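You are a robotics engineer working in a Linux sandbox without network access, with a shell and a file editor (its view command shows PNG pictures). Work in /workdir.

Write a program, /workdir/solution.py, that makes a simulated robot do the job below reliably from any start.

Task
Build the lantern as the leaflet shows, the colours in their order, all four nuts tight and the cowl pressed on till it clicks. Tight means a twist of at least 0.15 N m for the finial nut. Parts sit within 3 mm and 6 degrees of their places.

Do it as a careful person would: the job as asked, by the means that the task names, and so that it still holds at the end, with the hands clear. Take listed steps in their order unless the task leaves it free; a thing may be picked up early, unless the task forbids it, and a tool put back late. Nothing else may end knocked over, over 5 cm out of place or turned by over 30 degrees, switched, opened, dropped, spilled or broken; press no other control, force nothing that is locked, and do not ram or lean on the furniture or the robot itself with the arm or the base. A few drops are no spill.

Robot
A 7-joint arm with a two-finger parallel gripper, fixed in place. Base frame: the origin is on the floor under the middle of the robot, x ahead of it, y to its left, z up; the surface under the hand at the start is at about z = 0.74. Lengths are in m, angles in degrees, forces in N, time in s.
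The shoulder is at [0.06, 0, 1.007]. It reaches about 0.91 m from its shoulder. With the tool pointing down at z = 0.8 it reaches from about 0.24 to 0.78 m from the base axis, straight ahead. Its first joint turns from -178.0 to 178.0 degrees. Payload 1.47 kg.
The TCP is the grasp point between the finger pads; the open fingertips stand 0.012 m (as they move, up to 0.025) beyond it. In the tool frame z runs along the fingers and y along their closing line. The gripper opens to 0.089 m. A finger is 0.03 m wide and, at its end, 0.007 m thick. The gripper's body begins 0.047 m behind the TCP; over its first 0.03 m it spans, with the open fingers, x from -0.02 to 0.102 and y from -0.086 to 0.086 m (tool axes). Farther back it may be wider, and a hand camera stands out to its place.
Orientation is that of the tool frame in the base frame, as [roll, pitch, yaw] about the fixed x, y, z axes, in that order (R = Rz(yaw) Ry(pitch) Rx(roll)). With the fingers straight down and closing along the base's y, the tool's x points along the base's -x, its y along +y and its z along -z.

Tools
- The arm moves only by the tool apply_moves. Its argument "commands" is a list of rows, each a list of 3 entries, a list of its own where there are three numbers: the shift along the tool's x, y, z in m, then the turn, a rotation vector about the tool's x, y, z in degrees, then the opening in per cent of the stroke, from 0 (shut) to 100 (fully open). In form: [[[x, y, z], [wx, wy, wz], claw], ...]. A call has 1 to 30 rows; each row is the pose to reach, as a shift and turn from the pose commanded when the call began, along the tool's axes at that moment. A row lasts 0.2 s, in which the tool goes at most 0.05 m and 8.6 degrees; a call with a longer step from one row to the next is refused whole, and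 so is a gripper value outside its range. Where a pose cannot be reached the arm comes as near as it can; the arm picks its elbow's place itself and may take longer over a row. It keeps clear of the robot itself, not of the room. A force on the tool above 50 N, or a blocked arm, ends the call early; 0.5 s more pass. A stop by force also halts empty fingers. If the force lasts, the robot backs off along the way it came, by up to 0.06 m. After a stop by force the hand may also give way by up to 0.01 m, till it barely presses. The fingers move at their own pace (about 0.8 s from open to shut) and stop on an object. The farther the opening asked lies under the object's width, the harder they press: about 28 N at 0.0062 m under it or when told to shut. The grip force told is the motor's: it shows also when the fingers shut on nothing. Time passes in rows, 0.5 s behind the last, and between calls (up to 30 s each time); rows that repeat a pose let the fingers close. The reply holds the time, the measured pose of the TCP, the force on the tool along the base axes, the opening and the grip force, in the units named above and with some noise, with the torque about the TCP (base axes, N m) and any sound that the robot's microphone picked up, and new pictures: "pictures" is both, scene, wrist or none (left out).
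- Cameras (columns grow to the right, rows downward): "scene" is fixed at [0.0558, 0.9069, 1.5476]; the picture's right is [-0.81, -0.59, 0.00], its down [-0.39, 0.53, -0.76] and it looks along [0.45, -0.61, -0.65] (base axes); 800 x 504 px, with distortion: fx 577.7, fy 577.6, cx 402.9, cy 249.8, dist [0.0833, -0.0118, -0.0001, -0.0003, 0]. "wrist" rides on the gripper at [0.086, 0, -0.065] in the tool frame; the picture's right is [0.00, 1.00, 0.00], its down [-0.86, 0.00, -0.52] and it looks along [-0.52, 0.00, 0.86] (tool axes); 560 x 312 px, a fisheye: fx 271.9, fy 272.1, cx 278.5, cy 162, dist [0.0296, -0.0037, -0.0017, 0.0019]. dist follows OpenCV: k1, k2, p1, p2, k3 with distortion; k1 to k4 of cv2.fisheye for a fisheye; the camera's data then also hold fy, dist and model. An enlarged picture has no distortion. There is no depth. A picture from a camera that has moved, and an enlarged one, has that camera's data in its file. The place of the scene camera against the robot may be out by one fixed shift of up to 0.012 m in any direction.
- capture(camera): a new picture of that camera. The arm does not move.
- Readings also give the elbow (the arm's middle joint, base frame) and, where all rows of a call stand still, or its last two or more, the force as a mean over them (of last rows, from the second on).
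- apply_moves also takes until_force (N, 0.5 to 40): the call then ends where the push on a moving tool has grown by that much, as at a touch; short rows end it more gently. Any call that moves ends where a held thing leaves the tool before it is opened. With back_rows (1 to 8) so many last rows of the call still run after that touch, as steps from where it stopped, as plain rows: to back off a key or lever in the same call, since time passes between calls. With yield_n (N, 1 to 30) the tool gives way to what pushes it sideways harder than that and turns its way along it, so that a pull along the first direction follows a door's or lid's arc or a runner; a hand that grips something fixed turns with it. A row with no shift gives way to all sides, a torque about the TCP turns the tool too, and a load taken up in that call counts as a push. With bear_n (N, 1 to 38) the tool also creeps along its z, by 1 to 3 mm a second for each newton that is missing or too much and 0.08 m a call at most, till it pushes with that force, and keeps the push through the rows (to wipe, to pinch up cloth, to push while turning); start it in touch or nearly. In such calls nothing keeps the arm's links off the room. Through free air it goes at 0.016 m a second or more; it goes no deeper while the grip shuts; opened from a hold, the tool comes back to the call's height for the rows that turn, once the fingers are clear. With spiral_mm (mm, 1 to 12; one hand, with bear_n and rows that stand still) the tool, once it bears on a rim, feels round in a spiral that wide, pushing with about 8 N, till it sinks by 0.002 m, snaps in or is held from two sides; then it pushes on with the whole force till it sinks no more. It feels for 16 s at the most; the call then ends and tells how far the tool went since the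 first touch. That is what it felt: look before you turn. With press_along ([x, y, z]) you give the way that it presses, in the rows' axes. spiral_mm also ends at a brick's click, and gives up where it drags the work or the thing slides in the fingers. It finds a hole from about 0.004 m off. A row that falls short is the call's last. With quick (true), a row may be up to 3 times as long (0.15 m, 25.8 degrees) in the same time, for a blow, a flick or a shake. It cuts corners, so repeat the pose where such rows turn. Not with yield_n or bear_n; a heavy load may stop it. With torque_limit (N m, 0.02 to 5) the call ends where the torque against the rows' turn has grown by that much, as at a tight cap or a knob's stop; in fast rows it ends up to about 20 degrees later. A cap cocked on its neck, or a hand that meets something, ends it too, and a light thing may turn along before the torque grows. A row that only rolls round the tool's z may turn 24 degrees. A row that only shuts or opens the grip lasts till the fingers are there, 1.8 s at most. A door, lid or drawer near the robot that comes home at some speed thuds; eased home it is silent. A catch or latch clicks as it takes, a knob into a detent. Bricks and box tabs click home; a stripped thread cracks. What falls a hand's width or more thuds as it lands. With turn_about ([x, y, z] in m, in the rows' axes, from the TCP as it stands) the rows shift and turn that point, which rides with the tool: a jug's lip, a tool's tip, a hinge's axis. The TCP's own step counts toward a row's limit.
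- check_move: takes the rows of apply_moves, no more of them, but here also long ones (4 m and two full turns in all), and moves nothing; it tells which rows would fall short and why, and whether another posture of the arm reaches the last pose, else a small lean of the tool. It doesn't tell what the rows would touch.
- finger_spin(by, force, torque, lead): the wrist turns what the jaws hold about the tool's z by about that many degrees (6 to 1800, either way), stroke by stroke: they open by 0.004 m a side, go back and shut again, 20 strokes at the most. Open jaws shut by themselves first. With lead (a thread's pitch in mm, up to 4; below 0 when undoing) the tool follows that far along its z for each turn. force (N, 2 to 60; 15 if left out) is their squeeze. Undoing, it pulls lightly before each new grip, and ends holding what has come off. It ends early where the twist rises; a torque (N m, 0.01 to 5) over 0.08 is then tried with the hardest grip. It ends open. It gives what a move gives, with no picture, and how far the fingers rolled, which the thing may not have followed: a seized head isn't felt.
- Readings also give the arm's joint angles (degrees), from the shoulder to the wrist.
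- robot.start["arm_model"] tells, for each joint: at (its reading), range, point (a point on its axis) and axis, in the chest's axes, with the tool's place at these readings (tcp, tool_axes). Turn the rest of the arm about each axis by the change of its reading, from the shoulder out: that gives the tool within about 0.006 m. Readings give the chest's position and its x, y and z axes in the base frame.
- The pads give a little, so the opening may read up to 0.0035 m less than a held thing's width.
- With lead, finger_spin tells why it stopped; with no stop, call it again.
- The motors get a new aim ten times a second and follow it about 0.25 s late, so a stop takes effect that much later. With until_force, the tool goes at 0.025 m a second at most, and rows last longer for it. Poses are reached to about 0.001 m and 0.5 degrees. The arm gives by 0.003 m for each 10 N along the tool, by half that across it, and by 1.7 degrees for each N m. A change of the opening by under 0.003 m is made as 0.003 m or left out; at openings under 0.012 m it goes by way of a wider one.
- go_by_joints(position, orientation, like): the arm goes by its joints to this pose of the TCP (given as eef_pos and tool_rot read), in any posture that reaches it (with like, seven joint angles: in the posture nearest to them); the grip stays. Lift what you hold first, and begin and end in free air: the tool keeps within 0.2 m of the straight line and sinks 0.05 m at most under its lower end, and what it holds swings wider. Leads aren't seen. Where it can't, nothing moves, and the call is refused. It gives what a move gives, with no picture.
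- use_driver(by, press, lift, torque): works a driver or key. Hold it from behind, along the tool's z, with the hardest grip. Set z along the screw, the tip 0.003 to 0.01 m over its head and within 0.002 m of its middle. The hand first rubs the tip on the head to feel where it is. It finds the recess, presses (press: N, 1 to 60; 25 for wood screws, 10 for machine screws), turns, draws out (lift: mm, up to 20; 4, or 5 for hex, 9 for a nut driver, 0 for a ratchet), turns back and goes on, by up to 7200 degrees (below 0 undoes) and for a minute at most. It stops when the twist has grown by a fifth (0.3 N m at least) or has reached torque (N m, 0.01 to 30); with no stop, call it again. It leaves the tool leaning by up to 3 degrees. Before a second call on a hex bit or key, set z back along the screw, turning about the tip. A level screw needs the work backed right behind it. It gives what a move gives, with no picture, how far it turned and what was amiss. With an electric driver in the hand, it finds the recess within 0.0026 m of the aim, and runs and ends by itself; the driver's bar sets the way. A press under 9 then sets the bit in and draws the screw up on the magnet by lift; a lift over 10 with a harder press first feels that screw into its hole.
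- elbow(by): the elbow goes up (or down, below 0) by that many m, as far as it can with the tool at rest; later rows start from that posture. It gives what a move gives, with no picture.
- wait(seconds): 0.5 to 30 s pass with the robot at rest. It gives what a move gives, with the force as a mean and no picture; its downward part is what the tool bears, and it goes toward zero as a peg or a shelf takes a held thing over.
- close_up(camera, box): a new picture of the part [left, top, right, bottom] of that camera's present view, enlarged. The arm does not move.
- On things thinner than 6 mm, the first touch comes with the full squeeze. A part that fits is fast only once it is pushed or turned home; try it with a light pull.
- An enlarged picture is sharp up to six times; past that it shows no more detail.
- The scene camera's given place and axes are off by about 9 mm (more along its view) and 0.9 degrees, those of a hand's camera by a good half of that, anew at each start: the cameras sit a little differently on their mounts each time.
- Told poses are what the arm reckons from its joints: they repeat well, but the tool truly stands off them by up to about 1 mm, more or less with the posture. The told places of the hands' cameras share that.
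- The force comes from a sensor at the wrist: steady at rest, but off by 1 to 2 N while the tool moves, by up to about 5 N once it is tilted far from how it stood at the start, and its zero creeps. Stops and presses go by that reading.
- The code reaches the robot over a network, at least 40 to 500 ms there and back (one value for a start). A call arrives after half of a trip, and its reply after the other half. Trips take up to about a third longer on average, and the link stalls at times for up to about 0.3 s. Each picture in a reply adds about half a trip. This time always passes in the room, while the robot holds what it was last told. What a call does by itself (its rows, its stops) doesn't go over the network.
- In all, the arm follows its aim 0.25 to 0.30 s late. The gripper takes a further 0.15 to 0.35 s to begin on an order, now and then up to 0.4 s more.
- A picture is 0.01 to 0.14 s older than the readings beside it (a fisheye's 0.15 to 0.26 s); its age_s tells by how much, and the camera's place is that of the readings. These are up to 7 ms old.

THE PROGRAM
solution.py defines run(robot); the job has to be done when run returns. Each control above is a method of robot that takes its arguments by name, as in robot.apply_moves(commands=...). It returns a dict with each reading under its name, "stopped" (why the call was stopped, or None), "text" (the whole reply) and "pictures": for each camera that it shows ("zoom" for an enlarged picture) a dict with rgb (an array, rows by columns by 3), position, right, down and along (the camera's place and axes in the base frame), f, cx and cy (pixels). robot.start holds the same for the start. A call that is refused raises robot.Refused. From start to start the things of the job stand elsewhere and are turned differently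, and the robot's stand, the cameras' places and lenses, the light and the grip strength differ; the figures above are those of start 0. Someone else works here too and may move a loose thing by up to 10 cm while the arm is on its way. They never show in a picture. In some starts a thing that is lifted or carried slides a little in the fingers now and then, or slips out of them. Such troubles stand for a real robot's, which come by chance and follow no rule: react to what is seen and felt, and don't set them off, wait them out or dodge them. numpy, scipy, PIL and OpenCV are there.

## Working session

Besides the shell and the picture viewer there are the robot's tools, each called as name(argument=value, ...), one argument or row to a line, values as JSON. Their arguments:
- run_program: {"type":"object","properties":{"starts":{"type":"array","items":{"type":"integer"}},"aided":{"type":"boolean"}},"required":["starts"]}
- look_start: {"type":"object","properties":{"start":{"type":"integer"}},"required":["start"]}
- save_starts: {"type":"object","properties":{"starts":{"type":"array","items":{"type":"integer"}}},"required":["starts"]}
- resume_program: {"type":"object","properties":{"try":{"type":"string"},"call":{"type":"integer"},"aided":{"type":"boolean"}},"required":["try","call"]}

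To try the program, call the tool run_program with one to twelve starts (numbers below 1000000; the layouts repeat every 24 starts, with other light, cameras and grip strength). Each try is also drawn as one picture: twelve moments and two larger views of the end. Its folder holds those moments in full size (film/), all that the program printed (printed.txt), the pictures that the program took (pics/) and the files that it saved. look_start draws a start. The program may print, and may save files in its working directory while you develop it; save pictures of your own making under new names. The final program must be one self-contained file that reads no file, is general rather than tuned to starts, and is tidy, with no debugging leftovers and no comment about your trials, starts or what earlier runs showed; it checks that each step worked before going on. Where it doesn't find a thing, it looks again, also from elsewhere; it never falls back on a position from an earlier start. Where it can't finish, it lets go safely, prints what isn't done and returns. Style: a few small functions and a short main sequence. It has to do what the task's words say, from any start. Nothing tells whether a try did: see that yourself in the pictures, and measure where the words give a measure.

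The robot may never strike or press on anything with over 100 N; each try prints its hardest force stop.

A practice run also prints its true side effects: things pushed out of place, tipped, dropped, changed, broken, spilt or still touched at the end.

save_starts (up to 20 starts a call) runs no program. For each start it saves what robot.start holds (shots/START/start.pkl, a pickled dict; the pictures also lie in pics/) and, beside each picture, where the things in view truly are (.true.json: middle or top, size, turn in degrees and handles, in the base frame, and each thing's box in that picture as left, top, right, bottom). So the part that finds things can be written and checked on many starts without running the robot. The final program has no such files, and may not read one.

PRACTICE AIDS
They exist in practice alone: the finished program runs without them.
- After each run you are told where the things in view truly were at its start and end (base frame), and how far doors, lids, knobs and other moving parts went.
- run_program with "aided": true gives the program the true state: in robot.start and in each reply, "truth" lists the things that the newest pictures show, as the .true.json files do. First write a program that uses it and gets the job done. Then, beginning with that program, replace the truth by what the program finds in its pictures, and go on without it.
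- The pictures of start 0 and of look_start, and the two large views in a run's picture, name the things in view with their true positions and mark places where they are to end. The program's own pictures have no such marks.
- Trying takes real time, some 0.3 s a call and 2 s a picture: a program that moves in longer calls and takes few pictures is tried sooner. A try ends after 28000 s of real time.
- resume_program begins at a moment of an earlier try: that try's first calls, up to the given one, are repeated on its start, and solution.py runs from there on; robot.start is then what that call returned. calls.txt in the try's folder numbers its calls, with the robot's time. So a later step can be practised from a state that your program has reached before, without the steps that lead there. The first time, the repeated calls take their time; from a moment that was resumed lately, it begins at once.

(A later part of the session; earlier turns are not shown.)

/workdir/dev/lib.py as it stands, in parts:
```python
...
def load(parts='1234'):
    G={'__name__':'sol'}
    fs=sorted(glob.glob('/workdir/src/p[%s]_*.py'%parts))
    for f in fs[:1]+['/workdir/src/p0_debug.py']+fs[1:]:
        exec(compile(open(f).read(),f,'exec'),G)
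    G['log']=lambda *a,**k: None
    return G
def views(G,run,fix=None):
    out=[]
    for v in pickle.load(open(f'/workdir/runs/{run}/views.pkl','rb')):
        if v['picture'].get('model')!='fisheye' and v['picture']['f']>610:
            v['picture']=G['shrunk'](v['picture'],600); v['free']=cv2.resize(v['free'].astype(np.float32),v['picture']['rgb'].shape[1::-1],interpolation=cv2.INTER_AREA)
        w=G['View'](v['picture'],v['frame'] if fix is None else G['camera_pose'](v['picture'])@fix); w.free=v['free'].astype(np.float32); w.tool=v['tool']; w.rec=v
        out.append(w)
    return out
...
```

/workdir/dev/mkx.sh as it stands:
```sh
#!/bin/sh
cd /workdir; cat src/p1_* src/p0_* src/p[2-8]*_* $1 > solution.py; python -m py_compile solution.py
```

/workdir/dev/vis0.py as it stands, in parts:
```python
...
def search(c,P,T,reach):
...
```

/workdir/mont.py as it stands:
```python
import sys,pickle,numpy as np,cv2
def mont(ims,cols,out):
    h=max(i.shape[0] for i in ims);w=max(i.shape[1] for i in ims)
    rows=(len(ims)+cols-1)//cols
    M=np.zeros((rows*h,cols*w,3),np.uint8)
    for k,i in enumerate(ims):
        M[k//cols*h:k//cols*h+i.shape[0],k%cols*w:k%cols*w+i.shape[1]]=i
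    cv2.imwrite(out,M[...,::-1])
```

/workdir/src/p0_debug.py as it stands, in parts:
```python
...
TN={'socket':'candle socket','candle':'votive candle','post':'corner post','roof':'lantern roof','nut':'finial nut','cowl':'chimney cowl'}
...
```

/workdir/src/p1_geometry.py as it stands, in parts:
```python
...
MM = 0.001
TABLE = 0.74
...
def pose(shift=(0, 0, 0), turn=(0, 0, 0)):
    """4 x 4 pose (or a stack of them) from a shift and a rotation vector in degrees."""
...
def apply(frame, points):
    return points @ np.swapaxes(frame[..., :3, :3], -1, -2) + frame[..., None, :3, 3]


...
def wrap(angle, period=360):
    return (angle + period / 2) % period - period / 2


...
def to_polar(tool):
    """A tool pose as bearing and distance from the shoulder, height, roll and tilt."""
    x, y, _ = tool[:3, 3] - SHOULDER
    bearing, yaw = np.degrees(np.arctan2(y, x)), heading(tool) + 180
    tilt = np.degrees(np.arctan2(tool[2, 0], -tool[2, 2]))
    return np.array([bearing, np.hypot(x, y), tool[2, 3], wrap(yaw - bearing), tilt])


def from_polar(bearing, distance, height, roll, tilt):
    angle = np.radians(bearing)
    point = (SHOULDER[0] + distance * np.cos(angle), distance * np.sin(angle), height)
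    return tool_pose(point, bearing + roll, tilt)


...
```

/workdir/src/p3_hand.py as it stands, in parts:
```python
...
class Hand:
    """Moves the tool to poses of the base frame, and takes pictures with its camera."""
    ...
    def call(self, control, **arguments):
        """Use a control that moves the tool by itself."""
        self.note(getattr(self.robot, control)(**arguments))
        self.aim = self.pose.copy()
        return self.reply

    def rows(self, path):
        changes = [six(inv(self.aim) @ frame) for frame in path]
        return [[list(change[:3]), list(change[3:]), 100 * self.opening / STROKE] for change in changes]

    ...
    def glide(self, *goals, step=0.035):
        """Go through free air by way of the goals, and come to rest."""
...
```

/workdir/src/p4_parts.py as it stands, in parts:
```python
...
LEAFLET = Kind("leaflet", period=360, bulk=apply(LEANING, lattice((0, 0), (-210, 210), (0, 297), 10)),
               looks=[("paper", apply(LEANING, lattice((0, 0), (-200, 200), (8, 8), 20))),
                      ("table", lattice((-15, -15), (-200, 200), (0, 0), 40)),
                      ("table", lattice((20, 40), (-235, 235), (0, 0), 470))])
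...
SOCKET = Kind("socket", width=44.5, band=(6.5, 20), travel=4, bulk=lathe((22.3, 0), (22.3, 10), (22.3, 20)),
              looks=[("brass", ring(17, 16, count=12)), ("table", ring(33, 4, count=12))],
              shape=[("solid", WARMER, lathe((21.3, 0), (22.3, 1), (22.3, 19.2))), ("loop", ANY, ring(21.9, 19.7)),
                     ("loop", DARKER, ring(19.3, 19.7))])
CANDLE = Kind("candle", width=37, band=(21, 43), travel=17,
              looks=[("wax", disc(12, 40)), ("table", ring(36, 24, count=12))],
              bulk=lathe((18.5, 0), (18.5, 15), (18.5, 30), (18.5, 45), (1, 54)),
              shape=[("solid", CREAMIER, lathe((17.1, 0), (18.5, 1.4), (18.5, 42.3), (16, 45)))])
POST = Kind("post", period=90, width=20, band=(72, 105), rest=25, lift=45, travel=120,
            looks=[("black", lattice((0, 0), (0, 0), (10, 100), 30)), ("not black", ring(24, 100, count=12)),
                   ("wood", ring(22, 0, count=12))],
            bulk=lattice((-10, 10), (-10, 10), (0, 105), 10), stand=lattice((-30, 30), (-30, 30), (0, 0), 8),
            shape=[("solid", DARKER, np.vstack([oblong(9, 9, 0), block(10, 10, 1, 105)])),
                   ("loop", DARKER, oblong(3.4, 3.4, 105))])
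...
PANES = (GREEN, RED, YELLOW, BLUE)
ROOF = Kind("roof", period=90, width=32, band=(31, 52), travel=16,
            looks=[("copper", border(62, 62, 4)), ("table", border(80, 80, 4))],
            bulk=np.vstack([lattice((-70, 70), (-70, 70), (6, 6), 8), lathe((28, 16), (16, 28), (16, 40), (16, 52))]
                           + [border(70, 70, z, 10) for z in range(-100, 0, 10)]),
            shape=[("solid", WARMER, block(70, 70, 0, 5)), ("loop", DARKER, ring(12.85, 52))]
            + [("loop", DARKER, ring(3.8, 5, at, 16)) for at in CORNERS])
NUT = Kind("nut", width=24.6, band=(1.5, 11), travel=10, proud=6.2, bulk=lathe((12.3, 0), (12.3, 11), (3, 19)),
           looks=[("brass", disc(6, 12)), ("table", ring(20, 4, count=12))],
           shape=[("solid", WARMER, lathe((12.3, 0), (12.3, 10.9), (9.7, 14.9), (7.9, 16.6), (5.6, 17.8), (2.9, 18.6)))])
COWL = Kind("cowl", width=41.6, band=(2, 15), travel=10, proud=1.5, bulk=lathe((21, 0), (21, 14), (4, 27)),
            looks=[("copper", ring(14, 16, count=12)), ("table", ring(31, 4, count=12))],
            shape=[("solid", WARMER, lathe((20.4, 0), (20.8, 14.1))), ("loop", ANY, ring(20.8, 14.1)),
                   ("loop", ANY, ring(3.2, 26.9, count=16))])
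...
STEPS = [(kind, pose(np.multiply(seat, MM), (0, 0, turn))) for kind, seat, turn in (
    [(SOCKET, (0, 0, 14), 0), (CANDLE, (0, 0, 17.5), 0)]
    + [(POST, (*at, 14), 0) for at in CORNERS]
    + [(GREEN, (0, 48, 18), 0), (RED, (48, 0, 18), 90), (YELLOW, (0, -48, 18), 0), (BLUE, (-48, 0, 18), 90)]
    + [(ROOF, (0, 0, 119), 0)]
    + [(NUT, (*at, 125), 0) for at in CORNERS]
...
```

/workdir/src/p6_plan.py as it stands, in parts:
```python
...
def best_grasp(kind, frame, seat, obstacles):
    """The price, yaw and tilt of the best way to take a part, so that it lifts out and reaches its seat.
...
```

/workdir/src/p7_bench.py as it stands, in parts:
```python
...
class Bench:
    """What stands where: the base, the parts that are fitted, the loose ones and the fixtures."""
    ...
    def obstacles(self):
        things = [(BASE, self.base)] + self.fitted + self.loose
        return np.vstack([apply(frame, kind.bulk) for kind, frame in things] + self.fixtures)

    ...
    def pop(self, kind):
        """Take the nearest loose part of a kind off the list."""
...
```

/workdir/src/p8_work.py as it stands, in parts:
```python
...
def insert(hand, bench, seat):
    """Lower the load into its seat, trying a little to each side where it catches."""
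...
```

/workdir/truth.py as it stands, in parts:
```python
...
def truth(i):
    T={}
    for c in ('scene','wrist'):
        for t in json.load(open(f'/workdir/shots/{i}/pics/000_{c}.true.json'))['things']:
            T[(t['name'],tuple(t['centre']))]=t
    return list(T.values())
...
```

```bash
cd /workdir && cat > /tmp/a.py <<'E'
import pickle,numpy as np
np.set_printoptions(suppress=True,linewidth=200)
for s in (25,):
    v=pickle.load(open(f'runs/027_start{s}/views.pkl','rb'))
    for i,x in enumerate(v): print(i,round(x['t']),x['q'],(x['pose'][:3,3]*1000).round())
E
python /tmp/a.py | tail -50; cat truth.py; ls shots/0 shots/0/pics
```

```text
11 44 [33.8, 9.1, -2.2, 105.0, 0.6, 65.8, 132.4] [501. 273. 972.]
12 48 [28.0, 12.2, -0.5, 89.0, 0.1, 78.9, 83.9] [ 538.  250. 1045.]
13 52 [33.3, 21.6, 15.5, 87.4, -6.1, 71.7, 15.9] [465. 415. 980.]
14 55 [19.9, 17.0, 18.3, 95.4, -5.7, 68.5, -39.1] [511. 324. 972.]
15 60 [10.1, 10.3, 27.8, 104.9, -5.5, 66.1, -129.0] [481. 303. 972.]
16 71 [1.5, 2.5, 8.5, 129.6, -0.4, 18.2, 0.2] [611.  97. 949.]
17 76 [6.1, 41.2, 5.2, 84.7, -4.5, 54.2, -2.6] [682. 109. 809.]
18 105 [-2.2, -16.2, -14.5, 144.2, -8.6, 27.6, 6.4] [ 498. -131.  955.]
19 109 [-1.5, 18.3, -15.2, 118.1, 6.8, 44.4, -6.1] [ 549. -141.  832.]
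20 133 [29.7, 20.1, 5.0, 112.0, -2.2, 47.8, 20.6] [500. 300. 846.]
21 146 [12.4, -15.0, -9.7, 143.7, -5.3, 24.9, 3.8] [528.  24. 960.]
22 153 [19.7, 14.1, -18.6, 108.2, 5.2, 58.5, -90.0] [587.  24. 920.]
23 188 [31.8, -18.0, -36.8, 143.3, -23.4, 26.0, 17.2] [528. -37. 960.]
24 192 [35.2, 17.7, -43.3, 108.0, 14.1, 59.7, -12.5] [585. -36. 919.]
25 225 [50.4, -18.3, -42.4, 143.3, -27.8, 24.3, 20.3] [529.  73. 959.]
26 231 [133.9, -29.3, -115.3, 105.0, -29.1, 64.7, -60.0] [588.  83. 920.]
27 265 [86.1, -34.0, -68.7, 139.7, -60.1, 34.8, 42.8] [526. 128. 957.]
28 269 [139.3, -37.1, -110.3, 100.8, -37.1, 69.1, 40.3] [590. 143. 920.]
29 310 [150.5, -55.3, -45.3, 129.3, -52.3, 74.4, 39.5] [ 141.  412. 1101.]
30 312 [144.5, -54.9, -56.4, 126.8, -68.5, 62.2, 44.7] [ 280.  449. 1100.]
31 315 [127.8, -61.3, -46.5, 128.4, -58.0, 81.0, 43.3] [ 336.  316. 1100.]
32 318 [121.0, -62.9, -56.0, 126.3, -75.3, 70.8, 47.5] [ 475.  279. 1100.]
33 320 [104.4, -67.4, -46.3, 128.0, -63.4, 87.7, 46.6] [ 457.  136. 1100.]
34 323 [97.1, -70.6, -54.5, 125.6, -80.9, 79.6, 49.2] [ 559.   34. 1100.]
35 326 [81.0, -73.6, -45.4, 127.2, -68.2, 95.2, 49.4] [ 472.  -81. 1100.]
36 328 [72.9, -78.2, -52.2, 125.7, -86.7, 88.1, 49.8] [ 509. -220. 1100.]
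37 341 [123.9, 27.8, -51.8, 109.9, -31.7, 47.4, 100.3] [302. 523. 928.]
38 347 [72.3, 34.3, -20.9, 82.7, 12.9, 65.5, -43.2] [399. 520. 901.]
39 391 [111.8, 25.1, -53.4, 116.1, -38.5, 26.0, 87.5] [401. 505. 927.]
40 397 [53.9, 44.0, -8.2, 65.3, 10.0, 67.9, -48.6] [497. 521. 902.]
41 430 [73.3, 25.6, -16.2, 84.1, 7.2, 71.4, 50.1] [351. 519. 966.]
42 436 [63.6, 27.0, -3.2, 91.7, 1.7, 61.6, -32.9] [348. 518. 901.]
43 470 [85.8, 22.1, -14.1, 105.2, -50.6, 52.6, 107.4] [353. 526. 928.]
44 477 [47.2, 40.0, 9.5, 71.3, -6.5, 69.2, -36.2] [448. 523. 902.]
45 510 [55.7, 41.1, 4.0, 73.1, -4.2, 35.8, 2.3] [461. 653. 949.]
46 514 [60.3, 56.2, -2.7, 72.1, -8.0, 12.1, 13.2] [480. 687. 834.]
47 532 [63.9, -44.4, 3.9, 141.8, 3.8, 56.2, -2.8] [ 189.  337. 1098.]
48 535 [53.4, -34.4, 0.6, 142.4, 0.3, 33.8, -0.2] [ 319.  356. 1099.]
49 538 [44.8, -44.5, -4.1, 141.5, -4.5, 56.7, 4.0] [ 339.  226. 1100.]
50 540 [34.0, -34.6, -8.8, 141.9, -10.1, 34.7, 7.4] [ 462.  178. 1100.]
51 543 [25.1, -45.3, -11.4, 141.0, -12.7, 58.0, 10.4] [ 415.   56. 1100.]
52 546 [14.3, -35.9, -17.5, 141.4, -20.3, 36.5, 15.0] [ 497.  -46. 1100.]
53 548 [5.4, -47.3, -18.1, 140.6, -20.8, 60.2, 17.6] [ 395. -129. 1100.]
54 551 [-3.9, -38.5, -26.9, 140.5, -31.4, 39.6, 23.2] [ 415. -259. 1100.]
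55 564 [59.3, 39.3, -1.4, 76.1, 1.2, 34.5, -0.5] [460. 644. 948.]
56 568 [66.2, 55.8, -10.3, 73.4, -3.3, 12.3, 17.7] [477. 684. 834.]
57 595 [62.3, 3.4, -36.3, 129.7, 5.7, 17.3, -4.1] [566. 245. 948.]
58 604 [16.4, 65.3, -18.6, 55.3, 60.4, 92.6, -130.7] [648. 250. 791.]
59 631 [90.4, -24.4, -90.5, 116.6, 132.6, -43.6, -136.2] [ 498. -158.  951.]
60 637 [134.9, -66.6, -120.7, 66.5, 124.9, -74.3, -154.8] [ 562. -183.  801.]
import json,pickle,numpy as np
def truth(i):
    T={}
    for c in ('scene','wrist'):
        for t in json.load(open(f'/workdir/shots/{i}/pics/000_{c}.true.json'))['things']:
            T[(t['name'],tuple(t['centre']))]=t
    return list(T.values())
def start(i): return pickle.load(open(f'/workdir/shots/{i}/start.pkl','rb'))
shots/0:
pics
start.pkl

shots/0/pics:
000_scene.json
000_scene.png
000_scene.true.json
000_wrist.json
000_wrist.png
000_wrist.true.json
```

View /workdir/runs/027_start25/film.png

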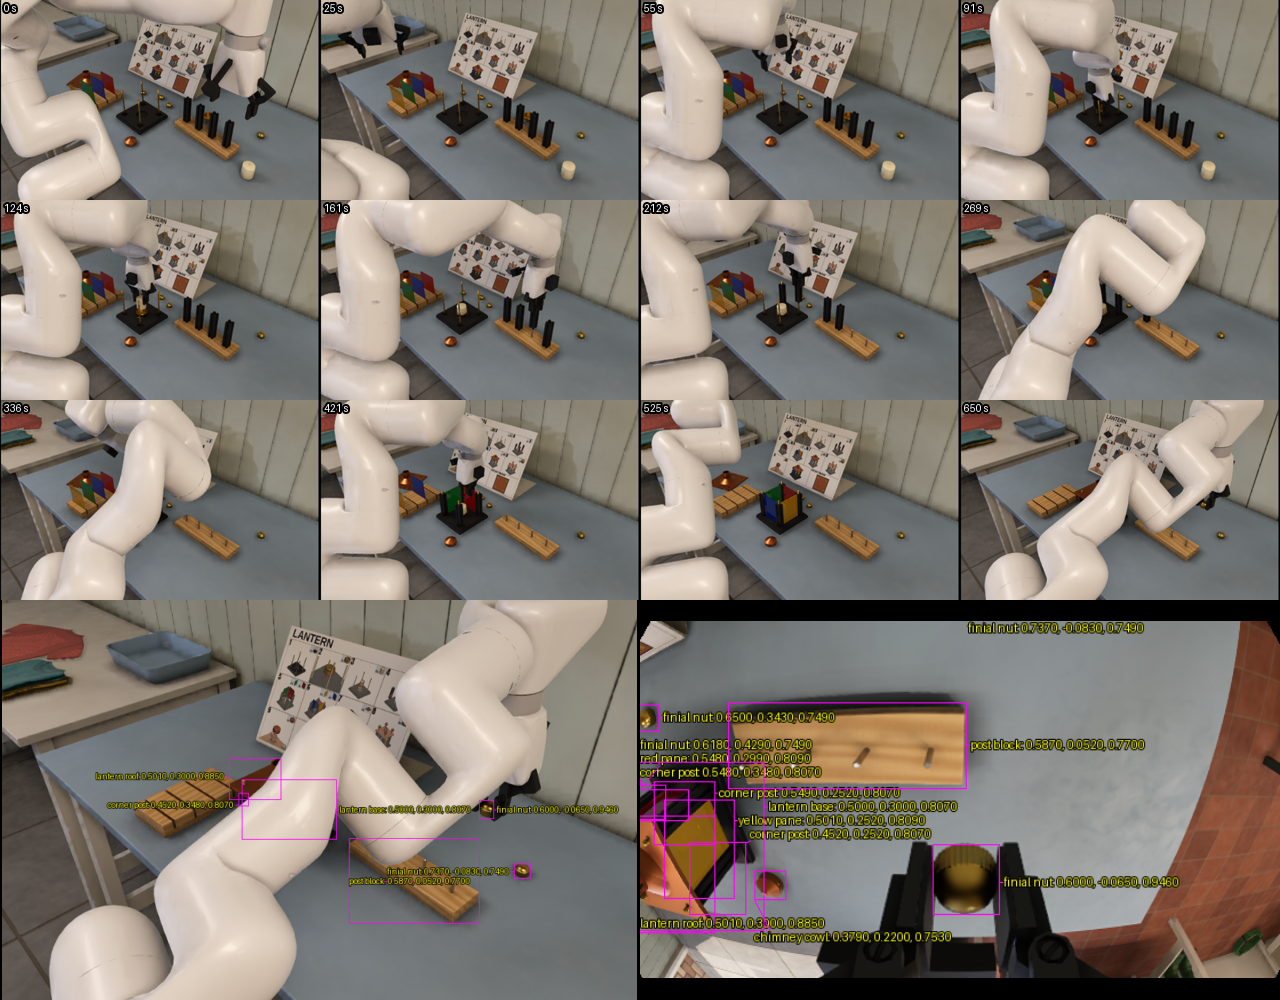

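```bash
cd /workdir && cat > dev/e14.py <<'E'

def run(robot):
    hand = Hand(robot)
    hand.glide(from_polar(70,0.55,1.05,0,0))
    r=hand.call("elbow",by=0.3); print(r["text"])
    for d,h,roll,tilt in [(0.39,1.1,0,26),(0.47,1.1,0,38),(0.5,1.1,0,30),(0.5,0.95,0,25),(0.58,0.8,0,0),(0.58,0.95,0,0),(0.58,0.95,90,0),(0.58,0.95,-90,0),(0.45,0.95,0,0)]:
        hand.glide(from_polar(70,d,h,roll,tilt)) if h>0.9 else hand.glide(from_polar(70,d,0.95,roll,tilt))
        path=[from_polar(b,d,h,roll,tilt) for b in range(73,160,3)]
        r = robot.check_move(commands=hand.rows(path))
        print(d,h,roll,tilt, r["text"][:330])
    hand.glide(from_polar(70,0.45,1.1,0,20))
    for d,h,roll,tilt in [(0.39,1.1,0,26),(0.58,0.95,0,0)]:
        path=[from_polar(b,d,h,roll,tilt) for b in range(70,-160,-8)]
        r = robot.check_move(commands=hand.rows(path))
        print(d,h,roll,tilt, r["text"][:330])
E
dev/mkx.sh dev/e14.py
cat > dev/s10.py <<'E'
import sys; sys.path.insert(0,'/workdir')
import glob,os
os.chdir('/tmp')
exec(''.join(open(f).read() for f in sorted(glob.glob('/workdir/src/p[1-8]*'))+glob.glob('/workdir/src/p0*')))
from truth import truth,start
def world(s):
    T=truth(s); names={v:k for k,v in TN.items()}
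    kinds={k.name:k for k,_ in STEPS}
    loose=[]; base=None; fix=[]
    for t in T:
        n=names.get(t['name'],t['name'])
        if n in kinds:
            k=kinds[n]; loose.append((k,pose((*t['centre'][:2],TABLE+k.rest*MM),(0,0,t['yaw']))))
        elif 'base' in n: base=pose((*t['centre'][:2],TABLE),(0,0,t['yaw']))
        elif 'leaflet' in n: lf=t
    return T,loose,base
if __name__=='__main__':
    T,loose,base=world(21)
    for t in T: print(t)
E
python dev/s10.py | cut -c1-260
```

```text
{'name': 'candle socket', 'centre': [0.203, 0.702, 0.75], 'size': [0.045, 0.045, 0.02], 'yaw': -82.0, 'tilt': 0, 'foot_top_z': [0.74, 0.76], 'box': [431, 249, 455, 272]}
{'name': 'votive candle', 'centre': [0.462, 0.433, 0.767], 'size': [0.037, 0.037, 0.054], 'yaw': -70.0, 'tilt': 0, 'foot_top_z': [0.74, 0.794], 'box': [301, 323, 318, 344]}
{'name': 'corner post', 'centre': [0.427, 0.55, 0.818], 'size': [0.02, 0.02, 0.105], 'yaw': 6.0, 'tilt': 0, 'foot_top_z': [0.765, 0.87], 'box': [348, 322, 374, 361]}
{'name': 'blue pane', 'centre': [0.014, 0.595, 0.802], 'size': [0.083, 0.004, 0.1], 'yaw': -9.0, 'tilt': 0, 'foot_top_z': [0.752, 0.852], 'box': [431, 175, 478, 258]}
{'name': 'corner post', 'centre': [0.487, 0.555, 0.818], 'size': [0.02, 0.02, 0.105], 'yaw': 6.0, 'tilt': 0, 'foot_top_z': [0.765, 0.87], 'box': [346, 333, 361, 361]}
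{'name': 'yellow pane', 'centre': [-0.001, 0.496, 0.802], 'size': [0.083, 0.004, 0.1], 'yaw': -9.0, 'tilt': 0, 'foot_top_z': [0.752, 0.852], 'box': [368, 166, 416, 237]}
{'name': 'corner post', 'centre': [0.547, 0.561, 0.818], 'size': [0.02, 0.02, 0.105], 'yaw': 6.0, 'tilt': 0, 'foot_top_z': [0.765, 0.87], 'box': [345, 341, 356, 361]}
{'name': 'red pane', 'centre': [0.022, 0.644, 0.802], 'size': [0.083, 0.004, 0.1], 'yaw': -9.0, 'tilt': 0, 'foot_top_z': [0.752, 0.852], 'box': [457, 179, 502, 257]}
{'name': 'corner post', 'centre': [0.606, 0.567, 0.818], 'size': [0.02, 0.02, 0.105], 'yaw': 6.0, 'tilt': 0, 'foot_top_z': [0.765, 0.87], 'box': [344, 348, 352, 361]}
{'name': 'green pane', 'centre': [0.006, 0.546, 0.802], 'size': [0.083, 0.004, 0.1], 'yaw': -9.0, 'tilt': 0, 'foot_top_z': [0.752, 0.852], 'box': [401, 171, 450, 259]}
{'name': 'lantern roof', 'centre': [-0.215, 0.51, 0.766], 'size': [0.14, 0.14, 0.052], 'yaw': 58.0, 'tilt': 0, 'foot_top_z': [0.74, 0.792], 'handles': [[-0.215, 0.51, 0.777]], 'box': [322, -60, 487, 114]}
{'name': 'finial nut', 'centre': [0.481, 0.692, 0.749], 'size': [0.025, 0.025, 0.019], 'yaw': -66.0, 'tilt': 0, 'foot_top_z': [0.74, 0.759]}
{'name': 'finial nut', 'centre': [0.391, 0.383, 0.749], 'size': [0.025, 0.025, 0.019], 'yaw': -99.0, 'tilt': 0, 'foot_top_z': [0.74, 0.759], 'box': [285, 312, 296, 323]}
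{'name': 'finial nut', 'centre': [0.317, 0.421, 0.749], 'size': [0.025, 0.025, 0.019], 'yaw': 98.0, 'tilt': 0, 'foot_top_z': [0.74, 0.759], 'box': [303, 296, 315, 307]}
{'name': 'finial nut', 'centre': [0.534, 0.345, 0.749], 'size': [0.025, 0.025, 0.019], 'yaw': -31.0, 'tilt': 0, 'foot_top_z': [0.74, 0.759], 'box': [271, 336, 280, 344]}
{'name': 'chimney cowl', 'centre': [0.239, 0.361, 0.753], 'size': [0.042, 0.042, 0.027], 'yaw': -29.0, 'tilt': 0, 'foot_top_z': [0.74, 0.767], 'box': [271, 274, 293, 292]}
```

run_program(
  starts=[21],
)

```text
start 21: the program ran to its end; ended at 33 s after 24 calls; force stops 0; side effects: none; picture: runs/030_start21/film.png
truly, at the start (base frame, m): candle socket middle [0.203, 0.702, 0.75], turned -82.0 degrees; votive candle middle [0.462, 0.433, 0.767], turned -70.0 degrees; corner post middle [0.427, 0.55, 0.818], turned 6.0 degrees; blue pane middle [0.014, 0.595, 0.802], turned -9.0 degrees; corner post middle [0.487, 0.555, 0.818], turned 6.0 degrees; yellow pane middle [-0.001, 0.496, 0.802], turned -9.0 degrees; corner post middle [0.547, 0.561, 0.818], turned 6.0 degrees; red pane middle [0.022, 0.644, 0.802], turned -9.0 degrees; corner post middle [0.606, 0.567, 0.818], turned 6.0 degrees; green pane middle [0.006, 0.546, 0.802], turned -9.0 degrees; lantern roof middle [-0.215, 0.51, 0.766], turned 58.0 degrees; finial nut middle [0.481, 0.692, 0.749], turned -66.0 degrees; finial nut middle [0.391, 0.383, 0.749], turned -99.0 degrees; finial nut middle [0.317, 0.421, 0.749], turned 98.0 degrees; finial nut middle [0.534, 0.345, 0.749], turned -31.0 degrees; chimney cowl middle [0.239, 0.361, 0.753], turned -29.0 degrees
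truly, at the end (base frame, m): candle socket middle [0.203, 0.702, 0.75], turned -82.0 degrees; votive candle middle [0.462, 0.433, 0.767], turned -70.0 degrees; corner post middle [0.427, 0.55, 0.818], turned 6.0 degrees; blue pane middle [0.014, 0.595, 0.802], turned -9.0 degrees; corner post middle [0.487, 0.555, 0.818], turned 6.0 degrees; yellow pane middle [-0.001, 0.496, 0.802], turned -9.0 degrees; corner post middle [0.547, 0.561, 0.818], turned 6.0 degrees; red pane middle [0.022, 0.644, 0.802], turned -9.0 degrees; corner post middle [0.606, 0.567, 0.818], turned 6.0 degrees; green pane middle [0.006, 0.546, 0.802], turned -9.0 degrees; lantern roof middle [-0.215, 0.51, 0.766], turned 58.0 degrees; finial nut middle [0.481, 0.692, 0.749], turned -66.0 degrees; finial nut middle [0.391, 0.383, 0.749], turned -99.0 degrees; finial nut middle [0.317, 0.421, 0.749], turned 98.0 degrees; finial nut middle [0.534, 0.345, 0.749], turned -31.0 degrees; chimney cowl middle [0.239, 0.361, 0.753], turned -29.0 degrees
t: 5.0
eef_pos: [0.2481, 0.5167, 1.0504]
tool_rot: [179.9, 0.1, 70.1]
wrist_force: [0.1, 0.1, 0.1]
torque: [-0.01, 0.02, 0.01]
width: 0.0887
finger_force: 0.1
joint angles: [88.9, 15.4, -22.6, 85.0, 5.8, 80.9, -4.0]
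elbow: [0.0829, 0.124, 1.277]
out of reach, approached as far as the arm can: row 1
chest position: [-0.0, -0.0001, 1.007]
chest axes: [[1.0, 0.0, 0.0], [0.0, 1.0, 0.0], [0.0, 0.0, 1.0]]
0.39 1.1 0 26 would fall short: row 17, 18, 19, 20, 21, 22, 23, 24, 25, 26, 27, 28, 29 (row 17: the arm would meet the robot's body; short by 0.01 m and 1.0 degrees; another posture of the arm reaches the last pose)
0.47 1.1 0 38 would fall short: row 19, 20, 21, 22, 23, 24, 25, 26, 27, 28, 29 (row 19: the arm would meet the robot's body; short by 0.023 m and 3.0 degrees; another posture of the arm reaches the last pose)
0.5 1.1 0 30 would fall short: row 24, 25, 26, 27, 28, 29 (row 24: the arm would meet the robot's body; short by 0.026 m and 3.0 degrees; another posture of the arm reaches the last pose)
0.5 0.95 0 25 would fall short: row 19, 20, 21, 22, 23, 24, 25, 26, 27, 28, 29 (row 19: the arm would meet the robot's body; short by 0.024 m and 3.0 degrees; another posture of the arm reaches the last pose)
0.58 0.8 0 0 every row is in reach
0.58 0.95 0 0 every row is in reach
0.58 0.95 90 0 every row is in reach
0.58 0.95 -90 0 every row is in reach
0.45 0.95 0 0 would fall short: row 17, 18, 19, 20, 21, 22, 23, 24, 25, 26, 27, 28, 29 (row 17: the arm would meet the robot's body; short by 0.024 m and 3.0 degrees; another posture of the arm reaches the last pose)
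0.39 1.1 0 26 would fall short: row 24, 25, 26, 27, 28, 29 (row 24: the arm would meet the robot's body; short by 0.018 m and 117.0 degrees; another posture of the arm reaches the last pose)
0.58 0.95 0 0 would fall short: row 24, 25, 26, 27, 28, 29 (row 24: joint 7 at its end (1 is at the shoulder); short by 0.035 m and 152.0 degrees; another posture of the arm reaches the last pose)
```

```bash
cd /workdir && for d in runs/*; do s=${d##*start}; f=$d/log2.txt; [ -f $f ] && c=$(grep -m1 '^calibrated' $f | sed 's/.*\] [0-9.]* \[//') && [ -n "$c" ] && echo $((s%24)) $(basename $d) $c $(grep -m1 'find leaflet' $f); done | sort -n | awk '{a[$1]=$0} END{for(i=0;i<24;i++) print i": "a[i]}' | cut -c1-200; cat dev/s8.py; grep -h "SETBACK.*left the tool" -B4 runs/0{1,2}*/log2.txt | grep -c SETBACK
```

```text
0: 0 016_start0 0.5503 0.1498 0.7406 0.014 -0.0872 -0.0199] find leaflet 0.68 [ 0.999 -0.247 0. ]
1: 1 027_start25 0.4994 0.3 0.7404 -0.0677 -0.0425 0.0941] find leaflet 0.77 [0.726 0.446 0. ]
2: 2 024_start2 0.5506 0.2 0.7402 0.0744 -0.1229 -0.1307] find leaflet 0.67 [ 0.998 -0.103 0. ]
3: 3 027_start27 0.4995 0.1489 0.7401 -0.033 -0.0011 0.0054] find leaflet 0.75 [0.726 0.312 0. ]
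4: 4 024_start4 0.6003 0.0993 0.7405 -0.0021 0.0023 -0.0959] find leaflet 0.85 [0.831 0.266 0. ]
5: 5 026_start5 0.5507 0.2995 0.7403 -0.0132 -0.0733 0.001 ] find leaflet 0.69 [0.753 0.516 0. ]
6: 6 027_start30 0.4997 0.0994 0.7406 0.0342 -0.0177 -0.0453] find leaflet 0.60 [0.699 0.466 0. ]
7: 7 026_start7 0.551 0.1988 0.7401 -0.0273 -0.0718 -0.091 ] find leaflet 0.64 [0.761 0.585 0. ]
8: 8 026_start8 0.5496 0.2499 0.7402 0.0133 0.0523 -0.0827] find leaflet 0.44 [0.701 0.598 0. ]
9: 9 026_start33 0.5498 0.1493 0.7404 0.0297 0.0014 -0.1632] find leaflet 0.74 [0.763 0.343 0. ]
10: 10 026_start10 0.551 0.2509 0.7402 0.0721 -0.1128 -0.0748] find leaflet 0.57 [0.838 0.806 0. ]
11: 11 026_start11 0.5504 0.2496 0.7405 0.0766 -0.0724 -0.0985] find leaflet 0.69 [0.733 0.415 0. ]
12: 12 026_start12 0.6486 0.2002 0.7407 0.0595 0.0392 -0.1218] find leaflet 0.28 [0.817 0.565 0. ]
13: 13 027_start37 0.5 0.1999 0.7401 0.0156 -0.0678 -0.0022] find leaflet 0.65 [0.748 0.452 0. ]
14: 14 026_start14 0.5002 0.2499 0.7402 0.0008 -0.0699 -0.0389] find leaflet 0.60 [0.671 0.618 0. ]
15: 15 027_start15 0.5498 0.1994 0.7401 0.0192 0.0121 89.9142] find leaflet 0.45 [0.774 0.494 0. ]
16: 16 027_start40 0.5504 0.0999 0.7405 0.0385 -0.0245 -0.0966] find leaflet 0.72 [0.77 0.363 0. ]
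17: 17 027_start17 0.5505 0.2506 0.7406 0.094 -0.033 -0.0614] find leaflet 0.65 [0.695 0.579 0. ]
18: 18 010_start18 0.549 0.2009 0.7404 0.0918 0.0363 0.0941] find leaflet 0.71 [0.803 0.395 0. ]
19: 19 027_start19 0.5002 0.2497 0.7402 -0.0037 -0.04 -0.075 ] find leaflet 0.79 [0.722 0.537 0. ]
20: 20 027_start20 0.5996 0.101 0.7397 0.0515 -0.0061 0.033 ] find leaflet 0.72 [0.845 0.441 0. ]
21: 21 010_start21 calibrated [ 1.02e+01 2.00e+00 3.70e-01 1.00e-01 1.00e-02 -4.00e-02 3.83e+00 find leaflet 0.77 [-0.082 0.742 0. ]
22: 22 027_start22 0.6005 0.1513 0.7408 0.0383 -0.0405 0.0852] find leaflet 0.44 [0.823 0.335 0. ]
23: 23 027_start23 0.5497 0.1505 0.7401 -0.0044 -0.0601 0.0554] find leaflet 0.37 [0.772 0.357 0. ]
from lib import *
G=load('1234567'); globals().update(G)
names={'candle socket':SOCKET,'votive candle':CANDLE,'corner post':POST,'lantern roof':ROOF,'finial nut':NUT,'chimney cowl':COWL,**{k.name:k for k in (GREEN,RED,YELLOW,BLUE)}}
for run in sys.argv[1:]:
    s=int(run.split('start')[1]); st=start(s%24)
    camera=camera_pose(st["pictures"]["scene"]); centre = camera[:3, 3] + camera[:3, 2] * (TABLE - camera[2, 3]) / camera[2, 2]
    V=views(G,run); fix=V[-1].rec['fix']; V=views(G,run,fix)[:8]
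    S=Survey(V,centre); out=[]; sc=[]; G['log']=lambda *a,**k: sc.append(float(a[2]))
    for k in [BASE,LEAFLET]+sorted(names.values(),key=lambda kind: (not kind.rest, -kind.width, kind.name)):
        T=[t for t in truth(s%24) if names.get(t['name']) is k]; c=4 if k in (POST,NUT) else 1
        sc.clear(); F=S.find(k,c)
        d=[int(min([norm(f[:2,3]-t['centre'][:2]) for t in T] or [0])*1000) for f in F]
        out.append(k.name[:4]+' '+' '.join('%.2f'%a+('/%d!!'%e if e>8 else '') for a,e in zip(sc,d)) + (' %s %d'%(F[0][:2,3].round(2),heading(F[0])) if k in (BASE,LEAFLET) and F else ''))
    print(s,centre[:2].round(2),(S.colour-S.colour[1]).round(2)[::2],' | '.join(out))
12
```

look_start(
  start=15,
)

```text
t: 0.0
eef_pos: [0.4432, 0.1098, 1.021]
tool_rot: [-180.0, 0.0, 180.0]
wrist_force: [0.0, 0.0, 0.0]
torque: [0.0, 0.0, 0.0]
width: 0.0889
finger_force: 0.0
joint angles: [91.4, -37.3, -59.1, 121.9, -31.8, 81.0, -136.1]
elbow: [0.1092, -0.155, 1.2559]
chest position: [-0.0001, -0.0001, 1.007]
chest axes: [[1.0, 0.0, 0.0], [0.0, 1.0, 0.0], [0.0, 0.0, 1.0]]
pictures: runs/031_start15/pics/000_scene.png, runs/031_start15/pics/000_wrist.png
```

```bash
cd /workdir && cat dev/lib.py; cat > /tmp/runs.txt <<E
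016_start0 027_start25 024_start2 027_start27 024_start4 026_start5 027_start30 026_start7 026_start8 026_start33 026_start10 026_start11 026_start12 027_start37 026_start14 027_start15 027_start40 027_start17 010_start18 027_start19 027_start20 010_start21 027_start22 027_start23
E
cp /tmp/runs.txt dev/runs24.txt; cd dev; python s8.py $(cat runs24.txt) | cut -c1-130
```

```text
import glob,pickle,sys,numpy as np,cv2
sys.path.insert(0,'/workdir')
from mont import mont
from truth import truth,start
def load(parts='1234'):
    G={'__name__':'sol'}
    fs=sorted(glob.glob('/workdir/src/p[%s]_*.py'%parts))
    for f in fs[:1]+['/workdir/src/p0_debug.py']+fs[1:]:
        exec(compile(open(f).read(),f,'exec'),G)
    G['log']=lambda *a,**k: None
    return G
def views(G,run,fix=None):
    out=[]
    for v in pickle.load(open(f'/workdir/runs/{run}/views.pkl','rb')):
        if v['picture'].get('model')!='fisheye' and v['picture']['f']>610:
            v['picture']=G['shrunk'](v['picture'],600); v['free']=cv2.resize(v['free'].astype(np.float32),v['picture']['rgb'].shape[1::-1],interpolation=cv2.INTER_AREA)
        w=G['View'](v['picture'],v['frame'] if fix is None else G['camera_pose'](v['picture'])@fix); w.free=v['free'].astype(np.float32); w.tool=v['tool']; w.rec=v
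        out.append(w)
    return out
def overlay(G,view,shape,frame,scale=1.0,gamma=0.6,crop=None):
    im=(255*(view.rgb/255.)**gamma).astype(np.uint8)
    P,N,C=G['edge_points'](view,shape,frame); S=view.pixels(G['apply'](frame,P)); off,found=G['nearest_edges'](view,S,N,C,2)
    seen=view.sees(S); o=np.zeros(2)
    if crop:
        lo=np.maximum(S.min(0)-crop,0).astype(int); hi=(S.max(0)+crop).astype(int); im=im[lo[1]:hi[1],lo[0]:hi[0]]; o=lo
        scale=scale/max(im.shape[:2]) if scale>10 else scale
    im=cv2.resize(im,None,fx=scale,fy=scale,interpolation=cv2.INTER_AREA if scale<1 else cv2.INTER_CUBIC)
    for s,f,d,v in zip(S,found,off,seen):
        if not np.isfinite(s).all() or abs(s).max()>5000: continue
        c=(0,255,0) if f and abs(d)<1.5 else (255,0,0) if v else (0,0,255)
        cv2.circle(im,tuple(np.round(((s-o+.5)*scale-.5)*16).astype(int)),14,c,-1,cv2.LINE_AA,4)
    return im
0 [0.61 0.15] [-0.09  0.06] base 0.85 [0.55 0.15] 0 | leaf 0.41 [0.76 0.5 ] -12 | post 0.65 0.64 0.64 0.63 | blue 0.55 | gree 0.62
25 [0.52 0.27] [-0.16  0.07] base 0.80 [0.5 0.3] 0 | leaf 0.79 [0.72 0.45] 4 | post 0.60 0.59 0.51 0.51 | blue 0.49 | gree 0.50 | 
2 [0.63 0.24] [-0.06  0.05] base 0.80 [0.55 0.2 ] 0 | leaf 0.42 [0.81 0.46] 4 | post 0.58 0.53 0.51 0.48 | blue 0.57 | gree 0.53 |
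27 [0.46 0.18] [-0.08  0.04] base 0.84 [0.5  0.15] 0 | leaf 0.79 [0.73 0.31] 4 | post 0.59 0.56 0.55 0.53 | blue 0.57 | gree 0.48 
4 [0.58 0.09] [-0.08  0.03] base 0.84 [0.6 0.1] 0 | leaf 0.87 [0.83 0.26] 8 | post 0.64 0.49 0.46 0.46 | blue 0.43 | gree 0.40 | r
5 [0.5  0.36] [-0.06  0.03] base 0.81 [0.55 0.3 ] 0 | leaf 0.69 [0.75 0.51] -19 | post 0.62 0.60 0.58 0.56 | blue 0.57 | gree 0.49
30 [0.68 0.15] [-0.08  0.02] base 0.78 [0.5 0.1] 0 | leaf 0.65 [0.69 0.46] 8 | post 0.57 0.52 0.47 0.43 | blue 0.56 | gree 0.40 | 
7 [0.6  0.19] [-0.04  0.01] base 0.81 [0.55 0.2 ] 0 | leaf 0.65 [0.76 0.59] -4 | post 0.61 0.56 0.52 0.50 | blue 0.43 | gree 0.38 
8 [0.6  0.25] [-0.04 -0.  ] base 0.83 [0.55 0.25] 0 | leaf 0.45 [0.7 0.6] -15 | post 0.61 0.58 0.58 0.56 | blue 0.55 | gree 0.56 |
33 [0.54 0.02] [-0.06  0.04] base 0.73 [0.55 0.15] 0 | leaf 0.76 [0.75 0.34] 8 | post 0.60 0.56 0.51 0.50 | blue 0.51 | gree 0.57 
10 [0.6  0.27] [-0.07  0.06] base 0.83 [0.55 0.25] 0 | leaf 0.62 [0.77 0.56] -4 | post 0.63 0.59 0.55 0.51 | blue 0.53 | gree 0.46
11 [0.56 0.13] [-0.07  0.06] base 0.73 [0.55 0.25] 88 | leaf 0.59 [0.75 0.42] 8 | post 0.62 0.60 0.57 0.57 | blue 0.49 | gree 0.48
12 [0.71 0.24] [-0.03  0.01] base 0.79 [0.64 0.2 ] 0 | leaf 0.27 [0.84 0.55] 15 | post 0.64 0.55 0.52 0.47 | blue 0.49 | gree 0.45
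37 [0.49 0.25] [-0.06  0.03] base 0.79 [0.5 0.2] 0 | leaf 0.75 [0.75 0.47] 0 | post 0.65 0.60 0.60 0.55 | blue 0.51 | gree 0.55 | 
14 [0.52 0.27] [-0.04  0.03] base 0.82 [0.5  0.25] 0 | leaf 0.56 [0.67 0.63] -4 | post 0.64 0.64 0.64 0.63 | blue 0.49 | gree 0.51
15 [0.59 0.2 ] [-0.06  0.02] base 0.83 [0.55 0.2 ] 0 | leaf 0.48 [0.77 0.49] 8 | post 0.63 0.56 0.54 0.52 | blue 0.49 | gree 0.52 
40 [0.59 0.15] [-0.08  0.05] base 0.85 [0.55 0.1 ] 0 | leaf 0.70 [0.78 0.35] 4 | post 0.61 0.53 0.50 0.43 | blue 0.59 | gree 0.48 
17 [0.5  0.28] [-0.05  0.02] base 0.82 [0.55 0.25] 0 | leaf 0.83 [0.69 0.57] 12 | post 0.64 0.59 0.59 0.57 | blue 0.51 | gree 0.50
18 [0.61 0.26] [-0.03  0.01] base 0.79 [0.55 0.2 ] 0 | leaf 0.62 [0.8  0.41] 0 | post 0.62 0.57 0.55 0.50 | blue 0.51 | gree 0.55 
19 [0.54 0.22] [-0.07  0.03] base 0.80 [0.51 0.25] 0 | leaf 0.70 [0.73 0.53] 8 | post 0.61 0.59 0.55 0.53 | blue 0.50 | gree 0.50 
20 [0.64 0.07] [-0.12  0.07] base 0.79 [0.6 0.1] 0 | leaf 0.72 [0.84 0.43] -4 | post 0.53 0.48 0.45 0.45 | blue 0.53 | gree 0.57 |
21 [0.18 0.56] [-0.01  0.  ] base 0.82 [0.2 0.5] 0 | leaf 0.67 [-0.09  0.74] 92 | post 0.61 0.52 0.52 0.52 | blue 0.60 | gree 0.62
22 [0.57 0.17] [-0.11  0.06] base 0.82 [0.6  0.15] 0 | leaf 0.52 [0.82 0.32] 0 | post 0.63 0.63 0.62 0.61 | blue 0.51 | gree 0.50 
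23 [0.64 0.22] [-0.04  0.05] base 0.79 [0.55 0.15] 0 | leaf 0.41 [0.77 0.35] -4 | post 0.63 0.62 0.62 0.60 | blue 0.52 | gree 0.55
```

```bash
cd /workdir/dev && python s8.py $(cat runs24.txt) | sed -E 's/.*base [0-9.]+ \[ *([-0-9.]+) +([-0-9.]+) *\].*leaf [0-9.]+ \[ *([-0-9.]+) +([-0-9.]+) *\] ([-0-9]+).*/\1 \2 \3 \4 \5/' > lay24.txt; head -3 lay24.txt
cat > s10.py <<'E'
from lib import *
G=load('1234567'); globals().update(G)
names={'candle socket':SOCKET,'votive candle':CANDLE,'corner post':POST,'lantern roof':ROOF,'finial nut':NUT,'chimney cowl':COWL,**{k.name:k for k in PANES}}
LAY=np.loadtxt('/workdir/dev/lay24.txt')
def bench(s):
    b=Bench.__new__(Bench); x,y,lx,ly,lh=LAY[s]
    b.base=pose((round(x*20)/20,round(y*20)/20,TABLE),(0,0,90*(s==21))); b.top=TABLE; b.fitted=[]; b.doubts=[]
    b.loose=[(names[t['name']],pose((*t['centre'][:2],TABLE+names[t['name']].rest*MM),(0,0,t['yaw']))) for t in truth(s) if t['name'] in names]
    b.fixtures=[apply(pose((lx,ly,TABLE),(0,0,lh)),LEAFLET.bulk)]+[apply(f,k.stand) for k,f in b.loose if k.rest]
    return b
def job(s):
    b=bench(s); out=[]
    if len(b.loose)!=16: out.append('only %d parts'%len(b.loose))
    for kind,seat in STEPS:
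        try: f=b.pop(kind)
        except Setback: continue
        seat=b.base@seat
        price,yaw,tilt=best_grasp(kind,f,seat,b.obstacles())[:3]
        if price>9 or tilt: out.append('%s d%.2f p%.0f r%.0f t%.0f'%(kind.name[:4],to_polar(f)[1],price,wrap(yaw-to_polar(f)[0]),tilt)+('!!!' if price>30 else ''))
        b.fitted.append((kind,seat))
    return '%d: '%s+' | '.join(out)
if __name__=='__main__':
    from multiprocessing import Pool
    for l in Pool(6).map(job,range(24)): print(l)
E
nproc; time python s10.py
```

```text
0.55 0.15 0.76 0.5 -12
0.5 0.3 0.72 0.45 4
0.55 0.2 0.81 0.46 4
2
real	0m0.446s
user	0m0.586s
sys	0m0.051s
```

```bash
cd /workdir/dev && python - <<'E'
from lib import *
G=load('1234567'); print([k for k in G if not k.startswith('_')][-12:])
E
sed -i 's/^G=load(.1234567.); globals().update(G)/G=load("1234567"); globals().update({k:v for k,v in G.items() if k!="__name__"})/; s/Pool(6)/Pool(2)/' s10.py; time python s10.py
```

```text
['viewpoint', 'calibrate', 'overreach', 'within_reach', 'climb', 'clearance', 'awkwardness', 'grasp', 'likenesses', 'best_seating', 'best_grasp', 'Bench']
0: post d0.71 p4 r-2 t10 | post d0.71 p4 r3 t10 | post d0.72 p4 r8 t10 | post d0.73 p3 r12 t15 | roof d0.75 p3 r-1 t15 | cowl d0.38 p12 r1 t40
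1: red  d0.68 p2 r43 t5 | roof d0.83 p9 r-5 t45 | nut d0.64 p14 r99 t45 | nut d0.70 p9 r-25 t5 | cowl d0.39 p9 r-54 t10
2: roof d0.85 p100 r139 t0!!!
3: roof d0.79 p5 r15 t25
4: sock d0.70 p9 r-5 t5 | post d0.69 p2 r-49 t5 | post d0.73 p4 r45 t20 | roof d0.73 p2 r-18 t10
5: red  d0.73 p9 r58 t25 | blue d0.68 p2 r56 t5 | roof d0.81 p6 r2 t30 | nut d0.46 p12 r-36 t40
6: nut d0.33 p13 r-23 t20 | nut d0.37 p10 r-20 t5
7: cand d0.72 p9 r1 t10 | roof d0.78 p5 r13 t25 | nut d0.73 p9 r-3 t10
8: red  d0.69 p3 r68 t10 | roof d0.78 p4 r-12 t20 | nut d0.41 p10 r-43 t15 | nut d0.72 p9 r3 t5 | cowl d0.46 p12 r-14 t40
9: roof d0.73 p2 r-16 t10 | nut d0.38 p12 r-1 t40 | nut d0.63 p15 r28 t0
10: red  d0.70 p3 r59 t10 | roof d0.76 p4 r15 t20 | nut d0.53 p14 r72 t50 | nut d0.75 p10 r5 t15
11: red  d0.70 p3 r57 t10 | roof d0.79 p5 r19 t25 | nut d0.63 p20 r90 t25
12: post d0.67 p3 r-80 t10 | post d0.69 p3 r-75 t10 | post d0.71 p4 r19 t10 | post d0.73 p3 r24 t15 | red  d0.75 p16 r58 t35 | blue d0.71 p4 r56 t15 | roof d0.81 p7 r6 t35 | nut d0.56 p10 r-18 t15
13: roof d0.81 p7 r-7 t35 | nut d0.46 p13 r69 t45
14: roof d0.78 p5 r-6 t25
15: red  d0.77 p100 r-115 t0!!! | blue d0.72 p7 r63 t25 | roof d0.79 p5 r21 t25 | nut d0.65 p11 r26 t0 | nut d0.74 p10 r-6 t15
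16: red  d0.71 p5 r53 t15 | nut d0.77 p10 r7 t20
17: roof d0.83 p8 r4 t40 | nut d0.66 p32 r98 t35!!! | nut d0.70 p9 r3 t5
18: gree d0.69 p1 r42 t5 | red  d0.76 p16 r47 t35 | blue d0.73 p5 r45 t20 | roof d0.80 p6 r-5 t30 | nut d0.63 p12 r99 t30 | nut d0.70 p9 r7 t5
19: roof d0.76 p4 r-20 t20 | nut d0.59 p17 r106 t35
20: sock d0.77 p10 r-6 t20 | red  d0.70 p5 r68 t15 | roof d0.78 p5 r9 t25
21: sock d0.72 p9 r5 t5 | post d0.70 p3 r-46 t10 | post d0.74 p5 r-43 t25 | post d0.79 p8 r-40 t40 | nut d0.49 p12 r144 t15 | nut d0.81 p11 r-5 t30
22: post d0.70 p4 r1 t10 | post d0.71 p4 r6 t10 | post d0.72 p4 r11 t10 | post d0.73 p3 r16 t15 | red  d0.71 p5 r52 t15 | roof d0.83 p8 r-0 t40 | nut d0.49 p12 r35 t35
23: red  d0.71 p10 r68 t25 | nut d0.39 p12 r3 t40 | nut d0.50 p12 r43 t35
real	0m46.094s
user	1m9.035s
sys	0m16.398s
```

```bash
cd /workdir && python - <<'E'
import glob,re
for f in sorted(glob.glob('runs/0[12]*/log2.txt')):
    L=open(f).read().splitlines(); cur=''
    for i,l in enumerate(L):
        if re.match(r'^[A-Z ]+$',l): cur=l
        if l.startswith('SETBACK') and ('left the tool' in l or 'slipped' in l):
            j=max(k for k in range(i) if 'closed' in L[k]); 
            tr=[x for x in L[i:i+80] if 'TRUTH' in x][:1]
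            print(f[5:16],cur,'calls since close',sum('move' in x for x in L[j:i]),re.search(r'row \d+',l).group(0) if 'row' in l else '',l[l.index(' t '):],[re.findall(r'\], (\d+)\)',t) for t in tr])
E
grep -h "held change" runs/02[4-7]*/log1.txt | awk '{print}' | sed 's/.*\[//' | awk '{ if ($3<-1.5) print $3, $NF}' | tr '\n' ';'; echo; grep -n "find post" runs/027_start20/log2.txt | tail -8; grep TRUTH runs/027_start20/log2.txt | head -2
```

```text
-26.2 0.0368;-16.3 0.0368;-26.2 0.0365;-27.5 0.037;-3.1 0.0201;-3.1 0.0201;-11.9 0.0244;-4.3 0.0312;-5.2 0.0415;-4.2 0.0364;-2.3 0.0244;-2.4 0.024;-2.3 0.024;-2.1 0.024;-2. 0.024;-2. 0.024;-2.4 0.024;-2.1 0.024;-2. 0.024;-1.8 0.024;-5.9 0.0363;-3.9 0.0199;
43:  find post 0.45 [ 0.625 -0.179  0.   ]
170:  find post 0.58 [ 0.629 -0.175  0.   ]
171:  find post 0.52 [ 0.637 -0.235  0.   ]
172:  find post 0.22 [ 0.629 -0.199  0.   ]
228:  find post 0.66 [ 0.637 -0.231  0.   ]
229:  find post 0.24 [ 0.621 -0.207  0.   ]
263:  find post 0.69 [ 0.637 -0.235  0.   ]
264:  find post 0.23 [ 0.625 -0.211  0.   ]
  TRUTH [('corner post', [0.648, 0.148, 0.807], 0), ('corner post', [0.531, -0.13, 0.75], 90), ('corner post', [0.627, -0.176, 0.818], 0), ('corner post', [0.635, -0.236, 0.818], 0)]
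  TRUTH [('corner post', [0.648, 0.148, 0.807], 0), ('corner post', [0.531, -0.13, 0.75], 90), ('corner post', [0.648, 0.052, 0.807], 0), ('corner post', [0.635, -0.236, 0.818], 0)]Traceback (most recent call last):
  File "<stdin>", line 9, in <module>
ValueError: substring not found
```

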